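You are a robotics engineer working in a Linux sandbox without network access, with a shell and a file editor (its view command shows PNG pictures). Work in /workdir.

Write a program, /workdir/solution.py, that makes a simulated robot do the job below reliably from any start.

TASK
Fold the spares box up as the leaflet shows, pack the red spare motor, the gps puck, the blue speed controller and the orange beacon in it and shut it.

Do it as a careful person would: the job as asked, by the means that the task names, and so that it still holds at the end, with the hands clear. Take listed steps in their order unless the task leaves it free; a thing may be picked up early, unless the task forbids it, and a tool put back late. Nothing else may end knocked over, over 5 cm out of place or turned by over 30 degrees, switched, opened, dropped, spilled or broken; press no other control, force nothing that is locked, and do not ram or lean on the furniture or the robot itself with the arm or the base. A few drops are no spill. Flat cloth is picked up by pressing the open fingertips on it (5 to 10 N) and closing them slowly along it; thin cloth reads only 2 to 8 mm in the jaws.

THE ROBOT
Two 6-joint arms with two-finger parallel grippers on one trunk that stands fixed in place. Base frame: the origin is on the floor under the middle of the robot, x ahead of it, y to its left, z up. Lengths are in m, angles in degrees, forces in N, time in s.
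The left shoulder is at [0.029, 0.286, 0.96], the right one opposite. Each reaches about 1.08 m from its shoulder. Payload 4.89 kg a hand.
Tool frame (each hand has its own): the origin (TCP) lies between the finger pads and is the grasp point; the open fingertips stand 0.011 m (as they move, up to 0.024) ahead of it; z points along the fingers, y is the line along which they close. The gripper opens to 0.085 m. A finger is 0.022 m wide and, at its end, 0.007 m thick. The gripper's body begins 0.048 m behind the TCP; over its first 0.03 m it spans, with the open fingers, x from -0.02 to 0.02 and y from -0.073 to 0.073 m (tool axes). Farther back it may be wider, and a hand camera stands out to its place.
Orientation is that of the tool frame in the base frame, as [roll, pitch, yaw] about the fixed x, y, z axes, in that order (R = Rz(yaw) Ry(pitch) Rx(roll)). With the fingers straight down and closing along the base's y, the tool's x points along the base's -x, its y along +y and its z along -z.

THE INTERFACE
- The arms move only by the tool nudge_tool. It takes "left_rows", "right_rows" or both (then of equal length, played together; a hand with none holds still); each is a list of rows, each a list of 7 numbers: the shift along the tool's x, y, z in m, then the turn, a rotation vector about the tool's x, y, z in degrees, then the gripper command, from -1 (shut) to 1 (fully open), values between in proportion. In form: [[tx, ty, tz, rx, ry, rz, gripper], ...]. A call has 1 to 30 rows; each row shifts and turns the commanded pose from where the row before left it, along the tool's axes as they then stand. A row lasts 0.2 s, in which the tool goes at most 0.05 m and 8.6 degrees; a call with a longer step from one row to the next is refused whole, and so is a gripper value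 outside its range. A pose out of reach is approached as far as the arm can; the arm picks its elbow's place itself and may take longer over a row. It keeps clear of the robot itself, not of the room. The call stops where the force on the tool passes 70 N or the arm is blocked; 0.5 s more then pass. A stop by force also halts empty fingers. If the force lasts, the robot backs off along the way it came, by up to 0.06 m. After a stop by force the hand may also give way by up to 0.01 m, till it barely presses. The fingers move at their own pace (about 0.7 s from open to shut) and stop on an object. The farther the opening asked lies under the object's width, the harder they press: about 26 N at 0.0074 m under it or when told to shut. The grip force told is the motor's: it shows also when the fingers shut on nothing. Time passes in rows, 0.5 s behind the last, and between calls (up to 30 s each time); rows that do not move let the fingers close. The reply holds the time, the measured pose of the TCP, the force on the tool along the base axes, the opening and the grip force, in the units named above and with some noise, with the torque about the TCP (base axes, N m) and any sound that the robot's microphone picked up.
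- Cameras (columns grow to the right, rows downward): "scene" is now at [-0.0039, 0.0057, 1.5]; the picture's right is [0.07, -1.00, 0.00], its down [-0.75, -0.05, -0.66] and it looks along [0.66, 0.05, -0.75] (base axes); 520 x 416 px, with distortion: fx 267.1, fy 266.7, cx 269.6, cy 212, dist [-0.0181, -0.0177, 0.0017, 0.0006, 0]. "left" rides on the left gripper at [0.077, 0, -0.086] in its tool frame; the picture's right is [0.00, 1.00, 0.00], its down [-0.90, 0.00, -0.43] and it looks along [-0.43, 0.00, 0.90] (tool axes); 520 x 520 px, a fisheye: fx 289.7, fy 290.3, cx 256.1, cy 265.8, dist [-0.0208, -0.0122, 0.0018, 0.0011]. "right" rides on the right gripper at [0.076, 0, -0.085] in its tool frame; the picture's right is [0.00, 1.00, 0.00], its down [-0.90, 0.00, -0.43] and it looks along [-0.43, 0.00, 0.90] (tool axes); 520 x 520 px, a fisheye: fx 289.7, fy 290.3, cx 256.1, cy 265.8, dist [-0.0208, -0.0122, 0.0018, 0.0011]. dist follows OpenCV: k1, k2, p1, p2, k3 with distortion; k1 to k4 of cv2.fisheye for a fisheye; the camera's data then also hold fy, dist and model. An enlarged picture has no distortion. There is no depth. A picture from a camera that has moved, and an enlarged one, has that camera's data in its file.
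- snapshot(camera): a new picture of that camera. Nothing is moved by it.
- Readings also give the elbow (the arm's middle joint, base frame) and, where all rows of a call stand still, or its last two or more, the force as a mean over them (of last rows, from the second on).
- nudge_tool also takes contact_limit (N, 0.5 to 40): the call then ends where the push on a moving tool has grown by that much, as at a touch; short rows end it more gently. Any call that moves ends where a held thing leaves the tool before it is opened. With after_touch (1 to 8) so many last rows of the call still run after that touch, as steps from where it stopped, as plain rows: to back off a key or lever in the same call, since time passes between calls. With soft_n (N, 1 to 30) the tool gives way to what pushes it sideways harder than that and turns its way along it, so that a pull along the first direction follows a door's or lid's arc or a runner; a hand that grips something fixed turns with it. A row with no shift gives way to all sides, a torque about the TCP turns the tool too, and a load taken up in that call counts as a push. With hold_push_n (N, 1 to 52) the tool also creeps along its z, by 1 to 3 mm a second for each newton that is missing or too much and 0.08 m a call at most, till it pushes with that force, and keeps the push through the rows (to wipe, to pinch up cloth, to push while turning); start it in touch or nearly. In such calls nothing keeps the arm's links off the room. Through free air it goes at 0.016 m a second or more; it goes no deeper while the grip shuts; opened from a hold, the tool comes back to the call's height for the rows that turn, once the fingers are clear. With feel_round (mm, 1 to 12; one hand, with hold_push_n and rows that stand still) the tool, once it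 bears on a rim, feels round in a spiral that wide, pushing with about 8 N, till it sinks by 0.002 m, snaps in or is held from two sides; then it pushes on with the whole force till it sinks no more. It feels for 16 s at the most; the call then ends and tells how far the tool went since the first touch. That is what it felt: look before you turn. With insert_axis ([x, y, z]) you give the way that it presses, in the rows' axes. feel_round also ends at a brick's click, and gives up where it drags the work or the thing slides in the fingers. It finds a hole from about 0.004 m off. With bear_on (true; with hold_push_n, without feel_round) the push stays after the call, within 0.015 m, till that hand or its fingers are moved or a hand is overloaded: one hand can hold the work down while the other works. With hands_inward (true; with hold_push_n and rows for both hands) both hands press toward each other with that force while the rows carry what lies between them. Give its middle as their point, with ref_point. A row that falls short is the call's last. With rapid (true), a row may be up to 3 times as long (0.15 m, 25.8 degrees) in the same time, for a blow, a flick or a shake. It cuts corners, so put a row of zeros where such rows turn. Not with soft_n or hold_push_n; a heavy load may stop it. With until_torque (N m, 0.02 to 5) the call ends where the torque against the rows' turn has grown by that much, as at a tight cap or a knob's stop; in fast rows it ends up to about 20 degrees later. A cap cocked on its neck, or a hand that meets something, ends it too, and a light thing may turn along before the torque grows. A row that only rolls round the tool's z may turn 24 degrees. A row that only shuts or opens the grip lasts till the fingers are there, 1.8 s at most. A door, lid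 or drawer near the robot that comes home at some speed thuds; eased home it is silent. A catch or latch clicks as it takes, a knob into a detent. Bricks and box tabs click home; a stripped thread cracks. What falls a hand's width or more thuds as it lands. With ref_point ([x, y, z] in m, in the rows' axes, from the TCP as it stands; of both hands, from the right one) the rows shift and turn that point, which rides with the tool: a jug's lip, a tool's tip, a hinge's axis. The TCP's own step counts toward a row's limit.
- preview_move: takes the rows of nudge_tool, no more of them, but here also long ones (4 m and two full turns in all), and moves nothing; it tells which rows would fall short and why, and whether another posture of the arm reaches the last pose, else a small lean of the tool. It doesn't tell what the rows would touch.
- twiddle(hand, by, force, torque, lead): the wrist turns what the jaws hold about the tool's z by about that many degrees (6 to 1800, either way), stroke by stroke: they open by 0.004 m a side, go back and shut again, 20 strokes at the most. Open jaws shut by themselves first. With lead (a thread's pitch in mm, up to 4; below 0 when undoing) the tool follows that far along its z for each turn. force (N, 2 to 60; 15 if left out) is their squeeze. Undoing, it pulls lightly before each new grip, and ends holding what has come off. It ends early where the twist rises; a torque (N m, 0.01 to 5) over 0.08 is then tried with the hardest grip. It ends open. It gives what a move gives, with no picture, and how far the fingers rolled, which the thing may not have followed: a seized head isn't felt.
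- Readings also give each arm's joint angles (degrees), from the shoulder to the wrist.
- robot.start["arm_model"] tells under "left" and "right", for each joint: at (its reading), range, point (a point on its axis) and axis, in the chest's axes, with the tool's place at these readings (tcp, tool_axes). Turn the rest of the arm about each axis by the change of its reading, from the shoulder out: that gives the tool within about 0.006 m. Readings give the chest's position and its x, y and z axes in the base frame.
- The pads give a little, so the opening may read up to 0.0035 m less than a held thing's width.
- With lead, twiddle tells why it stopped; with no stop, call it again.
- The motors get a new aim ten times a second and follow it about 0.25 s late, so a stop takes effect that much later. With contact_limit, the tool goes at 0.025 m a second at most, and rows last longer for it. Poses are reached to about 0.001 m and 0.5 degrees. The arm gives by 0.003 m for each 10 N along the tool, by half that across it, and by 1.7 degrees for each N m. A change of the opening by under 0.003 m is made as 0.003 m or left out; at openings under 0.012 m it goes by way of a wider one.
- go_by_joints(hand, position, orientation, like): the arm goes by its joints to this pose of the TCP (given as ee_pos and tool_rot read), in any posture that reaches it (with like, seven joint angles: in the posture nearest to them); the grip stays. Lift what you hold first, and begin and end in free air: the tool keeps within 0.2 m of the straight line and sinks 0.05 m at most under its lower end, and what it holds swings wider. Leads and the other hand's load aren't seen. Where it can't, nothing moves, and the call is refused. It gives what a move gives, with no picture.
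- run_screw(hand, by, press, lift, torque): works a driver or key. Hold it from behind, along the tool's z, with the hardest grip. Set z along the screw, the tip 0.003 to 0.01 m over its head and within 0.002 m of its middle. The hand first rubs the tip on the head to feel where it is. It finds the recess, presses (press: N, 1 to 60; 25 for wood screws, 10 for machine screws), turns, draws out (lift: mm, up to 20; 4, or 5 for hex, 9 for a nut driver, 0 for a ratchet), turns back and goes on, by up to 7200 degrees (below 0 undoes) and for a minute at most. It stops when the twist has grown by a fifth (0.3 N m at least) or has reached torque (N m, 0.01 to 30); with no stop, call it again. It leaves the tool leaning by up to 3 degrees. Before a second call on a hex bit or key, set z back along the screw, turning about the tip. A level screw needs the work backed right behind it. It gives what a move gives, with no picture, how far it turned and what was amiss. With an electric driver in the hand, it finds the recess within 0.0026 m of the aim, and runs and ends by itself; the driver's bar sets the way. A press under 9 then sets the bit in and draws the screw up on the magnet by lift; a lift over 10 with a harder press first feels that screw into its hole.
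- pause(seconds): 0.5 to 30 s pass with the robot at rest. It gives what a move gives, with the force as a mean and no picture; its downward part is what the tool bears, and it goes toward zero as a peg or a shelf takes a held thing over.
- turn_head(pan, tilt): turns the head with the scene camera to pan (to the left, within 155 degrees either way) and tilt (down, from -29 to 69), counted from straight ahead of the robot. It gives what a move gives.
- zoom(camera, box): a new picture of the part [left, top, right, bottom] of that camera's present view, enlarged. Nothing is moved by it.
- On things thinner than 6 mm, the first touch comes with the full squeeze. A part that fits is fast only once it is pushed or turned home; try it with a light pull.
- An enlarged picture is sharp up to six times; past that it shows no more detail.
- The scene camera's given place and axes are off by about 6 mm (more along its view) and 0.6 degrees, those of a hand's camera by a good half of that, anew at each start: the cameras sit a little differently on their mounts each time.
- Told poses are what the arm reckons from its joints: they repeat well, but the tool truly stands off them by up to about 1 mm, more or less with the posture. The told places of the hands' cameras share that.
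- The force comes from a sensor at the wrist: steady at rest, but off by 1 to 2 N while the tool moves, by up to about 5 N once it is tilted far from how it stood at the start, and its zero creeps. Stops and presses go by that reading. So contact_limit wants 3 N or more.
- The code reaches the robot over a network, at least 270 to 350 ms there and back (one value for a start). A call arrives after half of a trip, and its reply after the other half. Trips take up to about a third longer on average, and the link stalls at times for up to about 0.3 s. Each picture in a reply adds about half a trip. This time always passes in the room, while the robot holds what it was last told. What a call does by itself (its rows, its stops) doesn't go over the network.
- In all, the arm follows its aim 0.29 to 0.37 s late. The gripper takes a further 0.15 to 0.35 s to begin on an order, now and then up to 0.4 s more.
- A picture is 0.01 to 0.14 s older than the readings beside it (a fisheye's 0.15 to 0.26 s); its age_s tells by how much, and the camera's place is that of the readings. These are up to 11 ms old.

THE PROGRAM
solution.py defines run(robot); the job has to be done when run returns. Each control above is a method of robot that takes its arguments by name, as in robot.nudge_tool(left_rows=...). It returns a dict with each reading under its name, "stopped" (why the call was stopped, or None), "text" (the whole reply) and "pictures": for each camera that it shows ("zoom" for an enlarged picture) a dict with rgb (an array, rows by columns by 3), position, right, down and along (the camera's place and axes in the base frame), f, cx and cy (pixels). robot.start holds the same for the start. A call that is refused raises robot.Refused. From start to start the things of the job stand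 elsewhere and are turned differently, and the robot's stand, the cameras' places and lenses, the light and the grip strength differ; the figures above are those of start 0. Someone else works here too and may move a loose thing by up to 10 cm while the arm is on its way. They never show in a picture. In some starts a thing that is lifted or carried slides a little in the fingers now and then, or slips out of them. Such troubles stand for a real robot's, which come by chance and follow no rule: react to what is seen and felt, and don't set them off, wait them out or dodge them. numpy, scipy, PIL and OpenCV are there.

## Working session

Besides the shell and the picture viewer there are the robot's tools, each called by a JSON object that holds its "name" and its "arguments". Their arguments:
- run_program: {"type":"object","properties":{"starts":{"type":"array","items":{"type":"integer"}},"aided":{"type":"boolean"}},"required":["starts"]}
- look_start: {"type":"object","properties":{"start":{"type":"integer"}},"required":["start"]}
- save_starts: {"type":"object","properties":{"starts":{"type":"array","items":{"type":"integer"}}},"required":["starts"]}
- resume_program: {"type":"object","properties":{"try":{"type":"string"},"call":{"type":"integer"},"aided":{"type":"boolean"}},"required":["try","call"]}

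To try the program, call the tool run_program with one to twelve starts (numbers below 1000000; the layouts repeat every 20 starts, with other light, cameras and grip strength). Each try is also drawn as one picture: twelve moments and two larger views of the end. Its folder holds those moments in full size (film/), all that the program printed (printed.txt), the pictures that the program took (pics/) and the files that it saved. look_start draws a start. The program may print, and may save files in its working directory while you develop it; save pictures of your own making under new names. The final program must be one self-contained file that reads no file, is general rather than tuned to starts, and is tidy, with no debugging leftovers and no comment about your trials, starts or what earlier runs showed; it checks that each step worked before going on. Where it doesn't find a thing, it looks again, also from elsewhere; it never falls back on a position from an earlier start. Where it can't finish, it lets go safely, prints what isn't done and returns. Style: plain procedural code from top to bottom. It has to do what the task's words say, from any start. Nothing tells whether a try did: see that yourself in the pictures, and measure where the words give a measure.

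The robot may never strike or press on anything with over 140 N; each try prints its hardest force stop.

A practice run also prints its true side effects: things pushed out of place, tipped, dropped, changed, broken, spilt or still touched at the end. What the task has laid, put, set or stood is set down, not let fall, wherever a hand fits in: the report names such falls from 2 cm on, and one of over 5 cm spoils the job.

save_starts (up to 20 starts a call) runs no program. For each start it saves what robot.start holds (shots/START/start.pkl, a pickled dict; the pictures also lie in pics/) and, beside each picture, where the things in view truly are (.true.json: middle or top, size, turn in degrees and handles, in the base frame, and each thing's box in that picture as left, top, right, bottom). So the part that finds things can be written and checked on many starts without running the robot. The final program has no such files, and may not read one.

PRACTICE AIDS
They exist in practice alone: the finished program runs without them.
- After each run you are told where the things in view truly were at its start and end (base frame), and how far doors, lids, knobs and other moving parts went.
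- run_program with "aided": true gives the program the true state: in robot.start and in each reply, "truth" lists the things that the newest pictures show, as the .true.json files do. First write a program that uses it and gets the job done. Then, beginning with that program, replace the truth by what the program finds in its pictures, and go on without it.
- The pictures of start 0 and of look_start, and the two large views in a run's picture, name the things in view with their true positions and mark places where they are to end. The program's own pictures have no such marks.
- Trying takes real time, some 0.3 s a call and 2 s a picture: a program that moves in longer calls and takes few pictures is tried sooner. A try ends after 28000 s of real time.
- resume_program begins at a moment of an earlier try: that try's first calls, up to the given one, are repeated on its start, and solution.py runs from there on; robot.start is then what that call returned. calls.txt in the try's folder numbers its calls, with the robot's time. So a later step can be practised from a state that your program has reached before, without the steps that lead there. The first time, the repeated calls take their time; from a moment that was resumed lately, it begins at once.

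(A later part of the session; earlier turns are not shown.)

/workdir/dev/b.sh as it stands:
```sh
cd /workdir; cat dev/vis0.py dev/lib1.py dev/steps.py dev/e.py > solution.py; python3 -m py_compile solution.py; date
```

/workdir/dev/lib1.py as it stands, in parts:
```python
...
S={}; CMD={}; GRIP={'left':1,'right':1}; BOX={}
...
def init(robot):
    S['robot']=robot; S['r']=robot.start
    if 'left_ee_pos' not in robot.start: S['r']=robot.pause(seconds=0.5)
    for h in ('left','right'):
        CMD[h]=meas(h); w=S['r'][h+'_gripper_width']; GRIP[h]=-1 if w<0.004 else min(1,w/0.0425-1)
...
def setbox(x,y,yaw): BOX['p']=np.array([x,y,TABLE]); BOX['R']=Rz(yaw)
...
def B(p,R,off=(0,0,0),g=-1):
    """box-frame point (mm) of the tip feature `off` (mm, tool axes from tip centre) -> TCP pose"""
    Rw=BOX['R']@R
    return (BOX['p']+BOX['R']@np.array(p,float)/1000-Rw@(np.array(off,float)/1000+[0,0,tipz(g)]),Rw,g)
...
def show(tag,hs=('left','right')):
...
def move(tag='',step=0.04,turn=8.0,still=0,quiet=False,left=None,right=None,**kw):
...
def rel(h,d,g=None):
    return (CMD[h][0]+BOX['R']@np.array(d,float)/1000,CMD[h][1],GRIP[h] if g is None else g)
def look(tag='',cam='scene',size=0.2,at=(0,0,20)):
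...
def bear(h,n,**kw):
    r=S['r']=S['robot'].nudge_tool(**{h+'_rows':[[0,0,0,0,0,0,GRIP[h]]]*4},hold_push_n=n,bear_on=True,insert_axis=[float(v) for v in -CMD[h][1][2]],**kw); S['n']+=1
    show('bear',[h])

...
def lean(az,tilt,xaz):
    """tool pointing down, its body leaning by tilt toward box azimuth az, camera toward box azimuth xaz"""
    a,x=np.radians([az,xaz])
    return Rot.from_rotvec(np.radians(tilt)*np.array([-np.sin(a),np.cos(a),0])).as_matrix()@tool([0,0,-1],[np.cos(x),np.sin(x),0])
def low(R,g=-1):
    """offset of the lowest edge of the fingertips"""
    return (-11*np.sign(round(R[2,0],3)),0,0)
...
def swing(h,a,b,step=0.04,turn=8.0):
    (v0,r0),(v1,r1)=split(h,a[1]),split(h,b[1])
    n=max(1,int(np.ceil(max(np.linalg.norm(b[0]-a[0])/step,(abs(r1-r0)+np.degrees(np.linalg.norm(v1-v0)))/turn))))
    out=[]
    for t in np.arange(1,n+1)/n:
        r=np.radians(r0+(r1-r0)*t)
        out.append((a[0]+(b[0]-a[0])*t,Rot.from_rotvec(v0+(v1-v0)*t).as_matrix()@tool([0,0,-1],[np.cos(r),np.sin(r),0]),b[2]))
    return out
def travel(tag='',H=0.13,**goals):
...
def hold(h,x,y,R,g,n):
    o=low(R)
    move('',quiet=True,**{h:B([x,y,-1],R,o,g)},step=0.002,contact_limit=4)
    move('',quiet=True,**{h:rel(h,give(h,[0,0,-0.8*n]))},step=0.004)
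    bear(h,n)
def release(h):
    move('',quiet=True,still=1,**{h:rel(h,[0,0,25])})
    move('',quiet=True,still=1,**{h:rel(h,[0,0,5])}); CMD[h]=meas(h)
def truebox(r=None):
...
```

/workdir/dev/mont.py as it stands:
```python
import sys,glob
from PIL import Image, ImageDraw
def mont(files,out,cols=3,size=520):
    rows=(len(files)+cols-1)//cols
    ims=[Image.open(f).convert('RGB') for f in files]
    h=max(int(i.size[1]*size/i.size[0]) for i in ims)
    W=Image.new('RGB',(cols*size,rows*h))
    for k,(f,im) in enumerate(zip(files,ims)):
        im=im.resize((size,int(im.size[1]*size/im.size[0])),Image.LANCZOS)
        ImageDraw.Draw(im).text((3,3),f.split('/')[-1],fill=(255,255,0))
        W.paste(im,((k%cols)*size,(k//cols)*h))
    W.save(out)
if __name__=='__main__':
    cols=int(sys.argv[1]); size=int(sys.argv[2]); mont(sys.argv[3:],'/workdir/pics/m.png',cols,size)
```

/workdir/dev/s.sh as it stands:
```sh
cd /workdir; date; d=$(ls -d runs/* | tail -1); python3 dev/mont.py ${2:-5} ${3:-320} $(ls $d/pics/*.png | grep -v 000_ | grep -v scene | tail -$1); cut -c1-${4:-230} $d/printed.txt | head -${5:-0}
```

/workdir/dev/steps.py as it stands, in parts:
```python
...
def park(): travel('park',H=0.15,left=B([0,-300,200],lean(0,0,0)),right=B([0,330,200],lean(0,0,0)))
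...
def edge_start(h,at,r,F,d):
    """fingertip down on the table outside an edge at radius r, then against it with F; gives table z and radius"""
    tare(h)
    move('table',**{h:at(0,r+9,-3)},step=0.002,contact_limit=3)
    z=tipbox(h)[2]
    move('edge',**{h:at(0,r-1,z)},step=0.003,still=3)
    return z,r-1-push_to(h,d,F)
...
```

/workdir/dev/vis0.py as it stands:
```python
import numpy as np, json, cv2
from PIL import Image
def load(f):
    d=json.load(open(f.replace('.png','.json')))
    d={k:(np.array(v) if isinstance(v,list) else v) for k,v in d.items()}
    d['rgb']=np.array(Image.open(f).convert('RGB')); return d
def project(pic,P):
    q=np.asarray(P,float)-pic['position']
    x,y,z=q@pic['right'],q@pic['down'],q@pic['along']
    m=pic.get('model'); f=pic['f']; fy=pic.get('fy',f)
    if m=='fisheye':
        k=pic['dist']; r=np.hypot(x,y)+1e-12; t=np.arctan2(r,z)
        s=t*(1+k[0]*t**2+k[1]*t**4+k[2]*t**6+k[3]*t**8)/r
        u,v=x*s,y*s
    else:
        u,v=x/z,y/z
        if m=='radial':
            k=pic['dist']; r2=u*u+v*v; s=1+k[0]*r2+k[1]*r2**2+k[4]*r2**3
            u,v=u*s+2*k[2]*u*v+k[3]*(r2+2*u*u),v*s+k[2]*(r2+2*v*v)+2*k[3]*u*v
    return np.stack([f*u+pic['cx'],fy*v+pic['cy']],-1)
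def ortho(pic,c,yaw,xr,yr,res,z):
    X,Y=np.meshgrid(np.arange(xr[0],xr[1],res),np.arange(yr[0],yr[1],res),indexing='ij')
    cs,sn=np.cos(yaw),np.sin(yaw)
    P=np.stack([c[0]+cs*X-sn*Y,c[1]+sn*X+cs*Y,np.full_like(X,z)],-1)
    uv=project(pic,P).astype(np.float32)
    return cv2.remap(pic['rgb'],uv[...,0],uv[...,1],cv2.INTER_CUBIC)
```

{"name": "resume_program", "arguments": {"try": "029_start2", "call": 118, "aided": true}}

```text
start 2: the program ran to its end; ended at 315 s after 27 calls; force stops 0; side effects: none; picture: runs/031_start2/film.png
truly, at the start (base frame, m): spares box middle [0.529, 0.071, 0.741], turned -176.0 degrees; red spare motor middle [0.662, -0.229, 0.751], turned 39.0 degrees; spares box inside top [0.529, 0.069, 0.743], turned -176.0 degrees; gps puck middle [0.754, -0.094, 0.749], turned -155.0 degrees; blue speed controller middle [0.755, 0.121, 0.748], turned 7.0 degrees; orange beacon middle [0.639, 0.31, 0.749], turned -103.0 degrees; spares box lid flap middle [0.548, -0.217, 0.741], turned to 0.0 degrees (shut 90.0, open 0.0); spares box left lid wing middle [0.647, -0.122, 0.741], turned to 0.0 degrees (shut 90.0, open 0.0); spares box lid middle [0.542, -0.126, 0.741], turned to 0.0 degrees (shut 90.0, open 0.0); spares box left front ear middle [0.638, 0.18, 0.741], turned to -0.0 degrees (shut 90.0, open 0.0); spares box left back ear middle [0.651, -0.022, 0.741], turned to 0.0 degrees (shut 90.0, open 0.0); gps mast middle [0.827, 0.667, 0.79], turned 90.0 degrees; spares box inner wall middle [0.519, 0.227, 0.741], turned to 0.0 degrees (shut 90.0, open 0.0); spares box right lid wing middle [0.436, -0.136, 0.741], turned to 0.0 degrees (shut 90.0, open 0.0); spares box wall top middle [0.521, 0.2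, 0.741], turned to -0.0 degrees (shut 90.0, open 0.0); spares box back wall middle [0.536, -0.03, 0.741], turned to -0.0 degrees (shut 90.0, open 0.0)
truly, at the end (base frame, m): spares box middle [0.535, 0.061, 0.789], turned -176.0 degrees; red spare motor middle [0.662, -0.229, 0.751], turned 39.0 degrees; spares box inside top [0.535, 0.058, 0.789], turned -176.0 degrees; gps puck middle [0.754, -0.094, 0.749], turned -155.0 degrees; blue speed controller middle [0.755, 0.121, 0.748], turned 7.0 degrees; orange beacon middle [0.639, 0.31, 0.749], turned -103.0 degrees; spares box lid flap middle [0.553, -0.211, 0.742], turned to 0.0 degrees (shut 90.0, open 0.0); spares box lid middle [0.547, -0.119, 0.742], turned to -0.0 degrees (shut 90.0, open 0.0); spares box right lid wing middle [0.442, -0.13, 0.742], turned to 0.2 degrees (shut 90.0, open 0.0); spares box left lid wing middle [0.653, -0.115, 0.742], turned to 0.1 degrees (shut 90.0, open 0.0); spares box front wall middle [0.532, 0.105, 0.857], turned to 89.4 degrees (shut 90.0, open 0.0); spares box inner wall middle [0.532, 0.099, 0.853], turned to 90.7 degrees (shut 90.0, open 0.0); spares box right front ear middle [0.469, 0.098, 0.855], turned to 89.6 degrees (shut 90.0, open 0.0); spares box wall top middle [0.533, 0.087, 0.874], turned to 88.5 degrees (shut 90.0, open 0.0); spares box back wall middle [0.541, -0.024, 0.741], turned to 38.7 degrees (shut 90.0, open 0.0); spares box right back ear middle [0.476, -0.017, 0.763], turned to 88.8 degrees (shut 90.0, open 0.0)
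truly, parts that move: spares box lid flap turns from 90 (shut) to 0 (open) degrees: 0 at the start, 0 to 0 on the way, 0 at the end; spares box left lid wing turns from 90 (shut) to 0 (open) degrees: 0 at the start, 0 to 0.1 on the way, 0.1 at the end; spares box lid turns from 90 (shut) to 0 (open) degrees: 0 at the start, -0.2 to 0.5 on the way, -0 at the end; spares box left front ear turns from 90 (shut) to 0 (open) degrees: -0 at the start, -0 to -0 on the way, -0 at the end; spares box left back ear turns from 90 (shut) to 0 (open) degrees: 0 at the start, 0 to 89.7 on the way, 88.7 at the end; spares box inner wall turns from 90 (shut) to 0 (open) degrees: 0 at the start, 0 to 90.7 on the way, 90.7 at the end; spares box right lid wing turns from 90 (shut) to 0 (open) degrees: 0 at the start, 0 to 0.2 on the way, 0.2 at the end; spares box wall top turns from 90 (shut) to 0 (open) degrees: -0 at the start, -0 to 88.5 on the way, 88.5 at the end
[1] go |l 1.9,-100.7,6.4 e 1.9,-1.4,0.3 F 0.0,0.4,0.9 w0 |r 0.0,99.5,20.8 e 0.0,-0.0,-0.3 F 0.6,-0.4,0.3 w0
[4] bear |r -0.4,99.4,9.4 e -0.4,2.7,7.3 F 6.9,5.2,27.7 w0
[6] edge |l 1.9,-89.6,7.0 e 1.9,-1.3,0.9 F -0.4,-0.3,0.1 w0
[7] push_to |l 2.3,-88.9,7.3 e 2.3,-3.4,1.2 F -1.2,-7.8,-0.2 w0
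[8] push_to |l 2.1,-88.8,7.0 e 2.1,-4.2,0.9 F 1.3,-10.3,1.5 w0
[9] lift |l 2.2,-77.5,58.3 e 2.1,-4.0,0.9 F 2.2,-9.5,2.9 w0
[11] L 20: sides 89/89 fe ?/90 be 90/90 front 89/88/91 back 19/0/? box 534,73,767 y-176 t19
[12] lift |l 2.1,-28.2,123.2 e 1.9,-2.1,3.5 F 2.1,-7.5,7.7 w0
[13] L 50: sides 89/89 be 89/89 front 89/88/91 back 50/0/? box 535,50,800 y-176 t50
[14] lift |l 2.1,29.0,151.3 e 2.1,-1.3,4.1 F 1.1,-3.2,8.7 w0
[15] L 74: sides 89/89 be 89/89 front 89/88/91 back 74/0/? box 537,23,815 y-176 t73
[16] lift |l 1.8,66.9,155.8 e 1.7,0.1,4.1 F 0.1,-0.8,9.5 w0
[17] L 88: sides 89/89 be 89/89 front 89/88/91 back 88/0/? box 539,4,818 y-176 t88
[19] down |l 2.0,-19.6,129.8 e 2.0,-2.0,3.9 F 0.5,-5.8,8.7 w0
[20] L 54: sides 89/89 be 89/89 front 89/88/91 back 54/0/? box 536,46,803 y-176 t54
[21] off |l 2.2,-41.7,158.7 e 2.1,-0.7,0.4 F -0.0,-0.5,0.1 w0
[22] L off: sides 89/89 fe ?/90 be 89/89 front 89/88/91 back 39/0/? box 535,61,789 y-176 t39
[25] L free: sides 89/89 fe ?/90 be 89/89 front 89/88/91 back 39/-0/? box 535,61,789 y-176 t39
[26] park |l 1.2,-300.0,201.8 e 1.1,0.2,1.8 F -0.3,0.1,-0.1 w0 |r 0.6,330.4,200.0 e 0.7,0.5,-0.0 F 0.2,-0.6,-0.4 w0
[27] L park: fe ?/90 be ?/89 front 89/88/91 back 39/-0/0 box 535,61,789 y-176 t39
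```

```bash
cd /workdir; cat >> dev/steps.py <<'E'
def fold(h,c,az,w,xaz,T,wait,holder,hp,Rh,g):
    u=np.array([np.cos(np.radians(az)),np.sin(np.radians(az)),0]); R=lean(0,0,xaz); o=(-11*np.sign(np.cos(np.radians(az-xaz))),0,0)
    def at(t,r,z,d=0):
        t=np.radians(t); return B(np.array([*c,z+r*np.sin(t)-d*np.cos(t)])+u*(r*np.cos(t)+d*np.sin(t)),R,o)
    travel('go',H=0.18,**{holder:B([*hp,12],Rh,low(Rh),g),h:at(0,w+8,8)})
    hold(holder,*hp,Rh,g,42)
    z,r=edge_start(h,at,w,13,-u)
    move('lift',**{h:[at(t,r,z) for t in (4,9,15,22,30,38,46)]},still=1); look('46',at=(0,200,30))
    move('over',**{h:[at(54,r-1.5,1.5),at(62,r-2.5,1.5,1)]+[at(t,w-8,1.5,1.5) for t in np.linspace(70,T,10)]},still=3); look(str(T),at=(0,200,30))
    S['r']=S['robot'].pause(seconds=wait); S['n']+=1; show('held',[h])
    move('',quiet=True,**{h:[at(t,w-6,1.5,1.5) for t in np.linspace(T,45,7)]+[at(40,w+15,1.5)]}); look('rest',at=(0,200,30))
    release(holder)
def wings():
    fold('right',(-87,211),180,40,0,172,6,'left',(65,205),lean(0,30,0),0.3)
    fold('left',(87,211),0,40,0,172,6,'right',(-33,205),lean(180,35,0),0.3)
E
cat > dev/e.py <<'E'
def run(robot):
    init(robot); setbox(0.5342,0.0773,-176.2)
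    r=look('pose'); T={t['name']:t for t in r['truth']}
    for k in T:
        if 'pivot' in T[k]: print(k,np.round(1000*BOX['R'].T@(np.array(T[k]['pivot'])-BOX['p']),1))
    wings()
    park(); look('park',at=(0,150,30))
E
sh dev/b.sh; tail -3 runs/031_start2/calls.txt
```

```text
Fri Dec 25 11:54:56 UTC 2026
143 309.3 s zoom
144 314.5 s nudge_tool
145 314.9 s zoom
```

{"name": "resume_program", "arguments": {"try": "031_start2", "call": 144, "aided": true}}

```text
start 2: the program ran to its end; ended at 400 s after 39 calls; force stops 0; side effects: none; picture: runs/032_start2/film.png
truly, at the start (base frame, m): spares box middle [0.529, 0.071, 0.741], turned -176.0 degrees; red spare motor middle [0.662, -0.229, 0.751], turned 39.0 degrees; spares box inside top [0.529, 0.069, 0.743], turned -176.0 degrees; gps puck middle [0.754, -0.094, 0.749], turned -155.0 degrees; blue speed controller middle [0.755, 0.121, 0.748], turned 7.0 degrees; orange beacon middle [0.639, 0.31, 0.749], turned -103.0 degrees; spares box lid flap middle [0.548, -0.217, 0.741], turned to 0.0 degrees (shut 90.0, open 0.0); spares box left lid wing middle [0.647, -0.122, 0.741], turned to 0.0 degrees (shut 90.0, open 0.0); spares box lid middle [0.542, -0.126, 0.741], turned to 0.0 degrees (shut 90.0, open 0.0); spares box left front ear middle [0.638, 0.18, 0.741], turned to -0.0 degrees (shut 90.0, open 0.0); spares box left back ear middle [0.651, -0.022, 0.741], turned to 0.0 degrees (shut 90.0, open 0.0); gps mast middle [0.827, 0.667, 0.79], turned 90.0 degrees; spares box inner wall middle [0.519, 0.227, 0.741], turned to 0.0 degrees (shut 90.0, open 0.0); spares box right lid wing middle [0.436, -0.136, 0.741], turned to 0.0 degrees (shut 90.0, open 0.0); spares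 box wall top middle [0.521, 0.2, 0.741], turned to -0.0 degrees (shut 90.0, open 0.0); spares box back wall middle [0.536, -0.03, 0.741], turned to -0.0 degrees (shut 90.0, open 0.0)
truly, at the end (base frame, m): spares box middle [0.535, 0.06, 0.789], turned -176.0 degrees; red spare motor middle [0.662, -0.229, 0.751], turned 39.0 degrees; spares box inside top [0.535, 0.058, 0.789], turned -176.0 degrees; gps puck middle [0.754, -0.094, 0.749], turned -155.0 degrees; blue speed controller middle [0.755, 0.121, 0.748], turned 7.0 degrees; orange beacon middle [0.639, 0.31, 0.749], turned -103.0 degrees; spares box lid flap middle [0.554, -0.211, 0.742], turned to 0.3 degrees (shut 90.0, open 0.0); spares box right lid wing middle [0.465, -0.128, 0.76], turned to 100.4 degrees (shut 90.0, open 0.0); spares box left lid wing middle [0.631, -0.117, 0.76], turned to 101.6 degrees (shut 90.0, open 0.0); spares box lid middle [0.548, -0.12, 0.741], turned to -0.0 degrees (shut 90.0, open 0.0); spares box front wall middle [0.532, 0.105, 0.857], turned to 89.4 degrees (shut 90.0, open 0.0); spares box inner wall middle [0.533, 0.099, 0.852], turned to 90.7 degrees (shut 90.0, open 0.0); spares box right front ear middle [0.47, 0.098, 0.855], turned to 89.6 degrees (shut 90.0, open 0.0); spares box wall top middle [0.533, 0.087, 0.874], turned to 88.4 degrees (shut 90.0, open 0.0); spares box back wall middle [0.541, -0.024, 0.741], turned to 38.7 degrees (shut 90.0, open 0.0); spares box right back ear middle [0.476, -0.017, 0.763], turned to 88.7 degrees (shut 90.0, open 0.0)
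truly, parts that move: spares box lid flap turns from 90 (shut) to 0 (open) degrees: 0 at the start, 0 to 0.3 on the way, 0.3 at the end; spares box left lid wing turns from 90 (shut) to 0 (open) degrees: 0 at the start, 0 to 170.5 on the way, 101.6 at the end; spares box lid turns from 90 (shut) to 0 (open) degrees: 0 at the start, -0.2 to 0.5 on the way, -0 at the end; spares box left front ear turns from 90 (shut) to 0 (open) degrees: -0 at the start, -0 to -0 on the way, -0 at the end; spares box left back ear turns from 90 (shut) to 0 (open) degrees: 0 at the start, 0 to 89.7 on the way, 88.7 at the end; spares box inner wall turns from 90 (shut) to 0 (open) degrees: 0 at the start, 0 to 90.7 on the way, 90.7 at the end; spares box right lid wing turns from 90 (shut) to 0 (open) degrees: 0 at the start, 0 to 168.3 on the way, 100.4 at the end; spares box wall top turns from 90 (shut) to 0 (open) degrees: -0 at the start, -0 to 88.5 on the way, 88.4 at the end
[2] L pose: fe ?/90 be ?/89 front 89/88/91 back 39/-0/0 box 535,61,789 y-176 t39
spares box lid flap [ -0.  267.9   1. ]
spares box lid [  0.5 125.5   2. ]
spares box right lid wing [ 87.4 196.9   2. ]
spares box left lid wing [-87.  196.5   2. ]
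spares box front wall [  0.4 -42.8  97. ]
spares box inner wall [  0.7  -7.8 132. ]
spares box right front ear [ 92.8 -24.9 115. ]
spares box wall top [  0.4 -12.8 136. ]
spares box back wall [ 0.3 76.5  1. ]
spares box right back ear [92.3 89.4 23. ]
[3] go |l 57.0,204.1,17.5 e 1.6,-1.0,-0.0 F 0.8,-0.1,0.1 w55 |r -145.2,211.1,7.0 e 0.8,-0.0,-1.0 F 0.8,-0.6,-0.3 w0
[6] bear |l 55.2,205.1,5.8 e 3.2,0.2,9.4 F 10.8,-4.8,37.4 w62
[8] table |r -145.8,211.5,0.1 e 0.9,0.4,-0.1 F -1.1,0.2,1.6 w0 STOP touch
[9] edge |r -138.7,210.9,0.3 e -1.5,-0.2,0.2 F -9.0,0.2,0.7 w0
[10] push_to |r -138.7,211.0,0.7 e -2.6,-0.1,0.6 F -12.6,-2.1,0.1 w0
[11] lift |r -126.7,211.1,30.0 e -2.2,0.0,2.7 F -10.6,0.8,4.1 w0
[12] L 46: sides 89/89 be 89/89 front ?/88/? back 39/0/0 wings 46/1 box 535,60,790 y-176 t39
[13] over |r -65.9,211.5,8.6 e 0.6,0.4,1.1 F -1.5,-1.1,3.4 w0
[14] L 172: sides 89/89 be 89/89 front ?/88/? back 39/0/0 wings 170/1 box 535,60,790 y-176 t39
[15] held |r -65.5,211.6,8.5 e 1.0,0.5,1.0 F -1.6,-0.8,3.2 w0
[17] L rest: sides 89/89 be 89/89 back 39/0/0 wings 102/1 box 535,60,790 y-176 t39
[20] go |l 145.8,211.7,7.9 e -0.2,0.7,-0.1 F 0.1,1.0,1.0 w0 |r -22.8,205.9,18.7 e 1.1,0.7,0.3 F -0.5,1.2,0.9 w55
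[23] bear |r -22.4,205.4,7.6 e -2.0,0.2,9.9 F 1.4,0.9,40.3 w59
[25] table |l 147.7,211.7,-0.2 e 0.9,0.7,0.1 F 0.1,-0.4,0.4 w0 STOP touch
[26] edge |l 139.0,210.8,-0.0 e 1.9,-0.2,0.2 F 4.5,0.4,0.1 w0
[27] push_to |l 138.9,210.7,-0.0 e 4.3,-0.2,0.2 F 9.8,-2.1,1.4 w0
[28] push_to |l 138.9,210.8,-0.0 e 5.1,-0.1,0.2 F 12.8,-2.4,1.8 w0
[29] lift |l 128.1,211.6,27.1 e 5.2,0.6,1.8 F 14.2,-2.5,6.4 w0
[30] L 46: sides 89/89 be 89/89 front ?/88/? back 39/0/0 wings 102/44 box 535,60,790 y-176 t39
[31] over |l 66.4,211.7,9.2 e -0.0,0.7,1.7 F 0.4,-0.4,3.3 w0
[32] L 172: sides 89/89 be 89/89 front ?/88/? back 39/0/0 wings 102/168 box 535,60,790 y-176 t39
[33] held |l 66.4,211.7,9.0 e -0.0,0.7,1.5 F 0.2,-0.2,3.0 w0
[35] L rest: sides 89/89 be 89/89 front ?/88/? back 39/0/0 wings 102/100 box 535,60,790 y-176 t39
[38] park |l 0.3,-299.8,199.9 e 0.3,0.1,-0.1 F 0.6,0.5,-0.0 w0 |r 0.4,329.7,200.9 e 0.5,-0.3,0.9 F -0.7,0.2,0.3 w0
[39] L park: fe ?/90 be ?/89 front 89/88/91 back 39/-0/0 wings 102/100 box 535,60,789 y-176 t39
```

```bash
cd /workdir; cat >> dev/steps.py <<'E'
def U(a): return np.array([0,np.cos(np.radians(a)),np.sin(np.radians(a))])
def flap(h,holder,T):
    fold(h,(0,268.7),90,39.3,90,T,6,holder,(0,140),lean(-90,10,-90),0.3)
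def lower(h,phi,B1=48):
    def at(b,d,g): return B(np.array([0,76.6,1.5])+192.1*U(b)+d*U(b+phi),lean(90,90-b-phi,0),g=g)
    travel('go',H=0.18,**{h:at(0,50,-0.35)})
    move('in',**{h:at(0,17,-0.35)},step=0.02)
    move('pinch',**{h:at(0,17,-1)},still=5)
    for a in ((4,8,12,16,20),(25,30,35),(40,44,B1)):
        move('raise',**{h:[at(b,17,-1) for b in a]},still=1); look(str(a[-1]),size=0.25,at=(0,100,60))
    move('open',**{h:at(B1,17,-0.35)},still=4)
    move('out',**{h:at(B1,70,-0.35)},step=0.02)
def lidpose(b,l,r,tilt,x=0):
    return B(np.array([x,76.6,1.5])+49*U(b)+r*U(b+l)+1.5*U(b+l-90),lean(90,tilt,90),(-11,0,0))
E
cat > dev/e.py <<'E'
def run(robot):
    init(robot); setbox(0.5345,0.0770,-176.2)
    L=lambda s:look(s,size=0.22,at=(0,40,70))
    flap('right','left',170)
    travel('park',H=0.18,left=B([0,-300,200],lean(0,0,-90)))
    lower('right',100)
    park(); truebox(L('lowered'))
    Rh=lean(-90,20,-90)
    travel('go',H=0.24,left=B([0,-80,62],Rh),right=B([0,290,70],lean(90,30,90)))
    move('',quiet=True,left=B([0,-80,44],Rh),step=0.002,contact_limit=4); bear('left',14)
    move('up',right=[lidpose(b,0,110,t) for b,t in ((25,30),(35,30),(45,30),(55,28),(65,22),(75,16),(85,12),(90,10))],step=0.025,still=1); L('b90')
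    for a in (((8,108),(16,106),(24,104),(32,104)),((39,105),(46,107)),((53,109),(60,111)),((67,113),(74,115)),((79,116),(84,117)),((87,118),(90,118))):
        move('lid',right=[lidpose(90,l,r,10) if l<80 else lidpose(90,l-(l-78)/5,r,10) for l,r in a],step=0.02,still=3); L('l%d'%a[-1][0])
    move('press',right=rel('right',[0,0,-3]),still=3); L('press')
    move('off',right=[rel('right',[0,0,z]) for z in (4,8,14,22,40,70,110)],still=3); L('off')
    release('left'); park(); L('end')
E
sh dev/b.sh; tail -3 runs/032_start2/calls.txt
```

```text
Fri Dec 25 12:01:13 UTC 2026
181 394.6 s nudge_tool
182 399.1 s nudge_tool
183 399.5 s zoom
```

```bash
cd /workdir; sed -i 's/B(\[0,-80,/B([0,-83,/g' dev/e.py; sh dev/b.sh
```

```text
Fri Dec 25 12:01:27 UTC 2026
```

{"name": "resume_program", "arguments": {"try": "032_start2", "call": 182, "aided": true}}

```text
start 2: the program ran to its end; ended at 512 s after 58 calls; force stops 0; side effects: none; picture: runs/033_start2/film.png
truly, at the start (base frame, m): spares box middle [0.529, 0.071, 0.741], turned -176.0 degrees; red spare motor middle [0.662, -0.229, 0.751], turned 39.0 degrees; spares box inside top [0.529, 0.069, 0.743], turned -176.0 degrees; gps puck middle [0.754, -0.094, 0.749], turned -155.0 degrees; blue speed controller middle [0.755, 0.121, 0.748], turned 7.0 degrees; orange beacon middle [0.639, 0.31, 0.749], turned -103.0 degrees; spares box lid flap middle [0.548, -0.217, 0.741], turned to 0.0 degrees (shut 90.0, open 0.0); spares box left lid wing middle [0.647, -0.122, 0.741], turned to 0.0 degrees (shut 90.0, open 0.0); spares box lid middle [0.542, -0.126, 0.741], turned to 0.0 degrees (shut 90.0, open 0.0); spares box left front ear middle [0.638, 0.18, 0.741], turned to -0.0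 degrees (shut 90.0, open 0.0); spares box left back ear middle [0.651, -0.022, 0.741], turned to 0.0 degrees (shut 90.0, open 0.0); gps mast middle [0.827, 0.667, 0.79], turned 90.0 degrees; spares box inner wall middle [0.519, 0.227, 0.741], turned to 0.0 degrees (shut 90.0, open 0.0); spares box right lid wing middle [0.436, -0.136, 0.741], turned to 0.0 degrees (shut 90.0, open 0.0); spares box wall top middle [0.521, 0.2, 0.741], turned to -0.0 degrees (shut 90.0, open 0.0); spares box back wall middle [0.536, -0.03, 0.741], turned to -0.0 degrees (shut 90.0, open 0.0)
truly, at the end (base frame, m): spares box middle [0.536, 0.078, 0.741], turned -176.0 degrees; red spare motor middle [0.662, -0.229, 0.751], turned 39.0 degrees; spares box inside top [0.536, 0.077, 0.743], turned -176.0 degrees; gps puck middle [0.754, -0.094, 0.749], turned -155.0 degrees; blue speed controller middle [0.755, 0.121, 0.748], turned 7.0 degrees; orange beacon middle [0.639, 0.31, 0.749], turned -103.0 degrees; spares box lid flap middle [0.544, -0.042, 0.913], turned to 98.4 degrees (shut 90.0, open 0.0); spares box lid middle [0.544, -0.05, 0.842], turned to 41.2 degrees (shut 90.0, open 0.0); spares box right lid wing middle [0.459, -0.037, 0.849], turned to 100.3 degrees (shut 90.0, open 0.0); spares box left lid wing middle [0.626, -0.027, 0.849], turned to 101.4 degrees (shut 90.0, open 0.0); spares box wall top middle [0.532, 0.152, 0.791], turned to 88.4 degrees (shut 90.0, open 0.0); spares box front wall middle [0.531, 0.155, 0.766], turned to 89.4 degrees (shut 90.0, open 0.0); spares box inner wall middle [0.532, 0.148, 0.767], turned to 90.7 degrees (shut 90.0, open 0.0); spares box right front ear middle [0.469, 0.148, 0.766], turned to 89.6 degrees (shut 90.0, open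 0.0); spares box back wall middle [0.542, -0.017, 0.757], turned to 38.3 degrees (shut 90.0, open 0.0); spares box right back ear middle [0.477, 0.001, 0.766], turned to 88.5 degrees (shut 90.0, open 0.0)
truly, parts that move: spares box lid flap turns from 90 (shut) to 0 (open) degrees: 0 at the start, 0 to 168 on the way, 98.4 at the end; spares box left lid wing turns from 90 (shut) to 0 (open) degrees: 0 at the start, 0 to 170.5 on the way, 101.4 at the end; spares box lid turns from 90 (shut) to 0 (open) degrees: 0 at the start, -0.7 to 92.4 on the way, 41.2 at the end; spares box left front ear turns from 90 (shut) to 0 (open) degrees: -0 at the start, -0 to -0 on the way, -0 at the end; spares box left back ear turns from 90 (shut) to 0 (open) degrees: 0 at the start, 0 to 90.1 on the way, 88.7 at the end; spares box inner wall turns from 90 (shut) to 0 (open) degrees: 0 at the start, 0 to 90.7 on the way, 90.7 at the end; spares box right lid wing turns from 90 (shut) to 0 (open) degrees: 0 at the start, 0 to 168.3 on the way, 100.3 at the end; spares box wall top turns from 90 (shut) to 0 (open) degrees: -0 at the start, -0 to 88.5 on the way, 88.4 at the end
7] L 35: sides 89/89 be 89/89 front ?/88/? back 36/-1/100 wings 102/100 box 535,78,742 y-176 t0
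[28] raise |r 0.3,190.3,152.2 e 0.3,-0.5,-1.2 F 0.3,0.9,0.2 w3
[29] L 48: sides 89/89 be 89/89 front ?/88/? back 47/0/100 wings 102/100 box 536,79,741 y-176 t0
[30] open |r -0.0,190.7,152.4 e -0.1,-0.0,-0.9 F 0.5,0.7,0.3 w28
[31] out |r -0.2,145.4,180.3 e -0.3,-0.5,-1.1 F 0.4,0.7,-0.4 w28
[32] park |l 0.2,-300.1,199.4 e 0.2,-0.2,-0.6 F 0.1,0.7,0.4 w0 |r 0.0,329.3,199.7 e -0.1,-0.8,-0.3 F -0.2,0.1,-0.1 w0
[33] L lowered: sides ?/89 be 89/89 front 89/88/91 back 41/0/100 wings 102/100 box 536,79,741 y-176 t0
box 0.5356 0.0786 -176.57 4
[34] go |l -0.1,-83.6,61.3 e -0.1,-0.6,-0.7 F 0.6,1.0,1.6 w0 |r 0.5,289.8,69.1 e 0.4,-0.4,-0.8 F -0.3,0.1,0.2 w0
[36] bear |l -0.5,-83.4,48.7 e -0.4,-0.6,-0.4 F 2.9,-0.2,11.6 w0
[37] up |r -0.7,88.3,155.8 e -0.7,-0.8,-2.8 F 0.1,1.0,-0.3 w0
[38] L b90: sides 89/89 be 89/? front 89/88/91 back 86/6/100 wings 102/100 box 536,79,742 y-176 t0
[39] lid |r -0.2,33.4,134.9 e -0.2,-0.4,-2.7 F -0.7,1.5,0.7 w0
[40] L l32: sides 89/89 be ?/90 front 89/88/91 back 90/32/100 wings 102/100 box 536,79,742 y-176 t0
[41] lid |r -0.7,11.4,120.5 e -0.7,-0.4,-3.5 F -0.5,1.7,0.9 w0
[42] L l46: sides 89/89 be 90/? front 90/88/91 back 90/47/100 wings 101/100 box 536,79,742 y-176 t1
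[43] lid |r -0.5,-8.6,102.3 e -0.5,-0.9,-3.1 F -0.4,1.2,0.6 w0
[44] L l60: sides 89/89 be 90/? front 89/88/91 back 90/61/100 wings 101/100 box 536,79,742 y-176 t0
[45] lid |r -1.0,-22.8,78.0 e -1.0,-0.3,-3.7 F -0.4,0.9,0.8 w0
[46] L l74: sides 89/89 be 90/? front 89/88/91 back 90/75/100 wings 101/100 box 536,79,742 y-176 t0
[47] lid |r -0.6,-27.9,61.2 e -0.7,0.3,-3.5 F -0.8,0.4,0.9 w0
[48] L l84: sides 89/89 be 90/? front 89/88/91 back 90/85/100 wings 101/100 box 536,79,741 y-176 t0
[49] lid |r -0.3,-29.9,51.6 e -0.3,0.2,-3.4 F -0.5,0.8,1.4 w0
[50] L l90: sides 89/89 be 90/? front 89/88/91 back 90/91/100 wings 101/100 box 536,79,741 y-176 t0
[51] press |r -0.2,-29.9,48.9 e -0.2,0.3,-3.1 F -1.0,0.3,1.5 w0
[52] L press: sides 90/90 be ?/90 front 89/88/91 back 90/92/100 wings 101/100 box 536,79,741 y-176 t0
[53] off |r -0.9,-30.7,157.7 e -0.9,-0.5,-4.3 F -0.1,0.4,0.2 w0
[54] L off: sides 90/90 be 89/88 front 89/88/91 back ?/53/100 wings 101/100 box 536,79,741 y-176 t0
[57] park |l -0.2,-299.9,198.9 e -0.1,0.2,-1.1 F -0.1,0.9,1.0 w0 |r -0.1,329.6,198.8 e -0.1,-0.7,-1.2 F -0.5,0.2,-0.6 w0
[58] L end: sides ?/90 be 89/88 front 89/88/91 back 38/41/98 wings 101/100 box 536,78,741 y-176 t0
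```

```bash
cd /workdir; sh dev/s.sh 20 5 320
```

```text
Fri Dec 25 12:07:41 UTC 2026
```

View /workdir/pics/m.png

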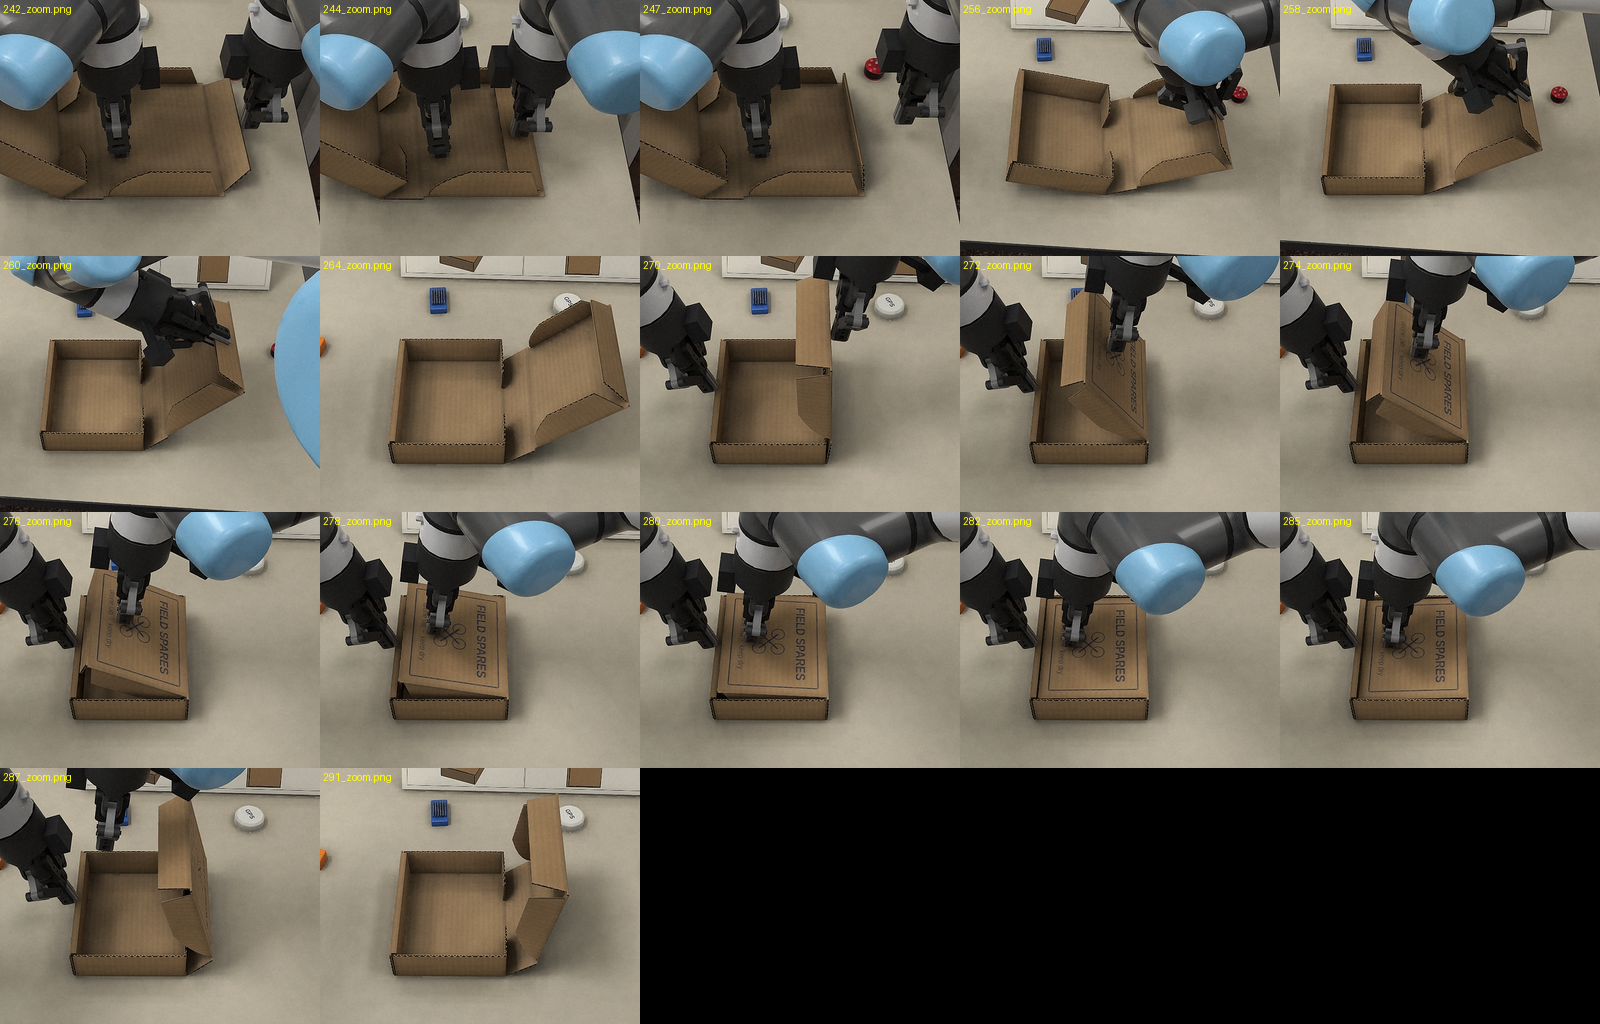

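```bash
cd /workdir; cat >> dev/steps.py <<'E'
def shut(front,rear):
    L=lambda s:look(s,size=0.16,at=(0,0,70))
    Rh=lean(-90,20,-90); W=30; g=W/42.5-1
    def vee(e,ang,gap=0,a=20):
        return B(np.array([0,78.5,50.5])+(143-a)*U(180-e)+(1.5+gap)*U(90-e),lean(-90,ang-e,0),(0,-W/2,0),g)
    travel('go',H=0.24,**{front:B([0,-83,62],Rh),rear:B([0,290,70],lean(90,30,90))})
    move('',quiet=True,**{front:B([0,-83,44],Rh)},step=0.002,contact_limit=4); bear(front,14)
    move('up',**{rear:[lidpose(b,0,r,t) for b,r,t in ((25,110,30),(35,110,30),(45,110,30),(55,105,30),(65,98,27),(75,90,22),(85,83,17),(90,80,15))]+[lidpose(90,l,80,15) for l in (8,16,24,32,39,45)]},step=0.025,still=1); L('l45')
    release(front)
    move('clear',**{front:[rel(front,[0,-70,0]),rel(front,[0,-90,70])]})
    move('l65',**{rear:[lidpose(90,l,80,15) for l in (50,55,60,65)]},still=1); L('l65')
    move('turn',**{front:swing(front,CMD[front],vee(25,30,50,-20))},step=0.05,turn=8.5)
    move('take',**{front:[vee(25,20,15),vee(25,12),vee(21,12)]},step=0.008,still=2); L('take')
    stop=lambda y,z:B([0,y,z],lean(90,10,90),(-11,0,0))
    move('stop',**{rear:[rel(rear,[0,10,20]),stop(95,100),stop(92,38),stop(85,38),stop(80,38)]},step=0.02,still=2); L('stop')
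    move('bend',**{front:[vee(21,a) for a in (20,30,40,50,60)]},turn=5,still=2); L('bent')
    move('in',**{front:[vee(e,60) for e in (19,17,15,13.5)]},still=2); L('in')
    move('down',**{front:[vee(*a) for a in ((13,52),(12,40),(9,27))]},turn=5,still=2); L('9')
    move('down',**{front:[vee(*a) for a in ((5,13),(2,0),(0,-8),(-0.5,-8))]},turn=5,still=3); L('0')
    S['r']=S['robot'].pause(seconds=8); S['n']+=1
    move('off',**{front:[rel(front,[0,0,z]) for z in (3,6,10,20,40)]},still=3); L('off')
    move('off',**{rear:[rel(rear,[0,y,0]) for y in (3,6,10,20,40)]},still=3); L('off')
E
cat > dev/e.py <<'E'
def run(robot):
    init(robot); setbox(0.5345,0.0770,-176.2)
    L=lambda s:look(s,size=0.22,at=(0,40,70))
    flap('right','left',100)
    travel('park',H=0.18,left=B([0,-300,200],lean(0,0,-90)))
    lower('right',58)
    park(); truebox(L('lowered'))
    shut('left','right')
    park(); L('end')
    robot.pause(seconds=20); L('end')
E
sh dev/b.sh
```

```text
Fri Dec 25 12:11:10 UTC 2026
```

{"name": "resume_program", "arguments": {"try": "032_start2", "call": 182, "aided": true}}

```text
start 2: the program ran to its end; ended at 559 s after 65 calls; force stops 0; side effects: none; picture: runs/034_start2/film.png
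truly, at the start (base frame, m): spares box middle [0.529, 0.071, 0.741], turned -176.0 degrees; red spare motor middle [0.662, -0.229, 0.751], turned 39.0 degrees; spares box inside top [0.529, 0.069, 0.743], turned -176.0 degrees; gps puck middle [0.754, -0.094, 0.749], turned -155.0 degrees; blue speed controller middle [0.755, 0.121, 0.748], turned 7.0 degrees; orange beacon middle [0.639, 0.31, 0.749], turned -103.0 degrees; spares box lid flap middle [0.548, -0.217, 0.741], turned to 0.0 degrees (shut 90.0, open 0.0); spares box left lid wing middle [0.647, -0.122, 0.741], turned to 0.0 degrees (shut 90.0, open 0.0); spares box lid middle [0.542, -0.126, 0.741], turned to 0.0 degrees (shut 90.0, open 0.0); spares box left front ear middle [0.638, 0.18, 0.741], turned to -0.0 degrees (shut 90.0, open 0.0); spares box left back ear middle [0.651, -0.022, 0.741], turned to 0.0 degrees (shut 90.0, open 0.0); gps mast middle [0.827, 0.667, 0.79], turned 90.0 degrees; spares box inner wall middle [0.519, 0.227, 0.741], turned to 0.0 degrees (shut 90.0, open 0.0); spares box right lid wing middle [0.436, -0.136, 0.741], turned to 0.0 degrees (shut 90.0, open 0.0); spares box wall top middle [0.521, 0.2, 0.741], turned to -0.0 degrees (shut 90.0, open 0.0); spares box back wall middle [0.536, -0.03, 0.741], turned to -0.0 degrees (shut 90.0, open 0.0)
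truly, at the end (base frame, m): spares box middle [0.528, 0.222, 0.741], turned -177.0 degrees; red spare motor middle [0.662, -0.229, 0.751], turned 39.0 degrees; spares box inside top [0.528, 0.221, 0.743], turned -177.0 degrees; gps puck middle [0.754, -0.094, 0.749], turned -155.0 degrees; blue speed controller middle [0.755, 0.121, 0.748], turned 7.0 degrees; orange beacon middle [0.639, 0.31, 0.749], turned -103.0 degrees; spares box wall top middle [0.524, 0.296, 0.791], turned to 88.4 degrees (shut 90.0, open 0.0); spares box front wall middle [0.524, 0.299, 0.766], turned to 89.4 degrees (shut 90.0, open 0.0); spares box inner wall middle [0.524, 0.292, 0.767], turned to 90.8 degrees (shut 90.0, open 0.0); spares box right side middle [0.437, 0.217, 0.766], turned to 89.1 degrees (shut 90.0, open 0.0); spares box left side middle [0.62, 0.228, 0.766], turned to 89.1 degrees (shut 90.0, open 0.0); spares box lid flap middle [0.539, 0.038, 0.906], turned to 68.5 degrees (shut 90.0, open 0.0); spares box right back ear middle [0.468, 0.145, 0.766], turned to 89.3 degrees (shut 90.0, open 0.0); spares box left back ear middle [0.597, 0.153, 0.766], turned to 89.3 degrees (shut 90.0, open 0.0); spares box back wall middle [0.534, 0.126, 0.757], turned to 37.7 degrees (shut 90.0, open 0.0); spares box right lid wing middle [0.453, 0.076, 0.844], turned to 100.3 degrees (shut 90.0, open 0.0)
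truly, parts that move: spares box lid flap turns from 90 (shut) to 0 (open) degrees: 0 at the start, 0 to 121.4 on the way, 68.5 at the end; spares box left lid wing turns from 90 (shut) to 0 (open) degrees: 0 at the start, 0 to 101.6 on the way, 101.4 at the end; spares box lid turns from 90 (shut) to 0 (open) degrees: 0 at the start, -0.7 to 44.5 on the way, 18 at the end; spares box left front ear turns from 90 (shut) to 0 (open) degrees: -0 at the start, -0 to -0 on the way, -0 at the end; spares box left back ear turns from 90 (shut) to 0 (open) degrees: 0 at the start, 0 to 90.4 on the way, 89.3 at the end; spares box inner wall turns from 90 (shut) to 0 (open) degrees: 0 at the start, 0 to 90.8 on the way, 90.8 at the end; spares box right lid wing turns from 90 (shut) to 0 (open) degrees: 0 at the start, 0 to 100.4 on the way, 100.3 at the end; spares box wall top turns from 90 (shut) to 0 (open) degrees: -0 at the start, -0 to 88.4 on the way, 88.4 at the end
[32] park |l 0.4,-300.2,199.5 e 0.4,-0.1,-0.5 F 0.4,0.1,0.4 w0 |r -1.0,330.0,199.7 e -1.1,-0.1,-0.3 F -0.1,0.3,-0.0 w0
[33] L lowered: be 89/89 front 89/88/91 back 41/0/56 wings 102/100 box 536,77,741 y-176 t0
box 0.5363 0.0773 -176.63 3
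[34] go |l 0.1,-83.4,60.8 e 0.1,-0.4,-1.2 F 0.2,0.9,1.4 w0 |r -0.4,290.1,69.4 e -0.4,-0.0,-0.5 F 0.1,0.2,0.2 w0
[36] bear |l -0.0,-83.5,48.6 e -0.1,-0.6,-0.4 F 2.7,-0.5,12.0 w0
[37] up |r -1.6,32.2,102.9 e -1.6,0.2,-2.3 F -0.0,2.3,1.2 w0
[38] L l45: sides 89/? fe ?/91 be 90/90 front 90/88/91 back 90/44/56 wings 101/100 box 537,79,741 y-176 t0
[41] clear |l 1.1,-174.1,143.9 e 1.0,-1.5,-0.0 F 0.3,0.7,0.8 w0
[42] l65 |r -1.8,15.9,80.5 e -1.9,0.3,-2.2 F -0.6,0.8,1.6 w0
[43] L l65: sides 89/89 be 90/90 front 89/88/91 back 56/26/73 wings 101/100 box 532,183,741 y-177 t0
[44] turn |l -0.6,-62.8,165.4 e -0.6,-0.4,0.6 F 0.0,0.4,1.0 w30
[45] take |l -5.3,-49.6,116.9 e -4.8,-2.6,18.9 F 2.2,-25.8,37.6 w33
[46] L take: sides 89/89 be 90/90 front 89/88/91 back 42/32/121 wings 101/100 box 534,196,741 y-178 t0
[47] stop |r -0.9,92.1,34.1 e -1.0,1.1,-2.0 F -0.3,1.0,-0.5 w0
[48] L stop: sides 89/89 be 89/89 front 89/88/91 back 38/18/68 wings 101/100 box 528,222,741 y-177 t0
[49] bend |l -0.5,-45.9,89.6 e -0.4,1.1,2.6 F 0.4,1.0,1.8 w30
[50] L bent: sides 89/89 be 89/89 front 89/88/91 back 38/18/68 wings 101/100 box 528,222,741 y-177 t0
[51] in |l -0.5,-49.5,72.4 e -0.3,1.1,2.2 F 0.5,1.4,1.4 w30
[52] L in: sides 89/89 be 89/89 front 89/88/91 back 38/18/68 wings 101/100 box 528,222,741 y-177 t0
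[53] down |l -0.3,-55.0,69.1 e -0.3,1.4,2.2 F -0.1,0.2,1.5 w30
[54] L 9: sides 89/89 be 89/89 front 89/88/91 back 38/18/68 wings 101/100 box 528,222,741 y-177 t0
[55] down |l -0.5,-57.0,55.2 e -0.5,1.7,2.4 F 0.5,0.3,0.4 w30
[56] L 0: sides 89/89 be 89/89 front 89/88/91 back 38/18/68 wings 101/100 box 528,222,741 y-177 t0
[58] off |l -0.5,-58.2,95.4 e -0.5,0.5,2.6 F 0.3,-0.2,0.3 w30
[59] L off: sides 89/89 be 89/89 front 89/88/91 back 38/18/68 wings 101/100 box 528,222,741 y-177 t0
[60] off |r -0.6,132.0,34.1 e -0.8,1.0,-2.0 F 0.0,0.4,0.0 w0
[61] L off: sides 89/89 be 89/89 front 89/88/91 back 38/18/68 wings 101/100 box 528,222,741 y-177 t0
[62] park |l 1.1,-301.5,196.2 e 1.2,-2.1,-3.8 F 0.1,0.7,1.1 w0 |r -0.5,329.5,199.7 e -0.5,-0.7,-0.3 F -0.3,0.4,-0.2 w0
[63] L end: sides 89/89 be 89/89 front 89/88/91 back 38/?/68 wings 101/100 box 528,222,741 y-177 t0
[64] L end: sides 89/89 be 89/89 front 89/88/91 back 38/?/68 wings 101/100 box 528,222,741 y-177 t0
```

```bash
cd /workdir; sh dev/s.sh 12 4 400
```

```text
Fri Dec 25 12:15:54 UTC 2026
```

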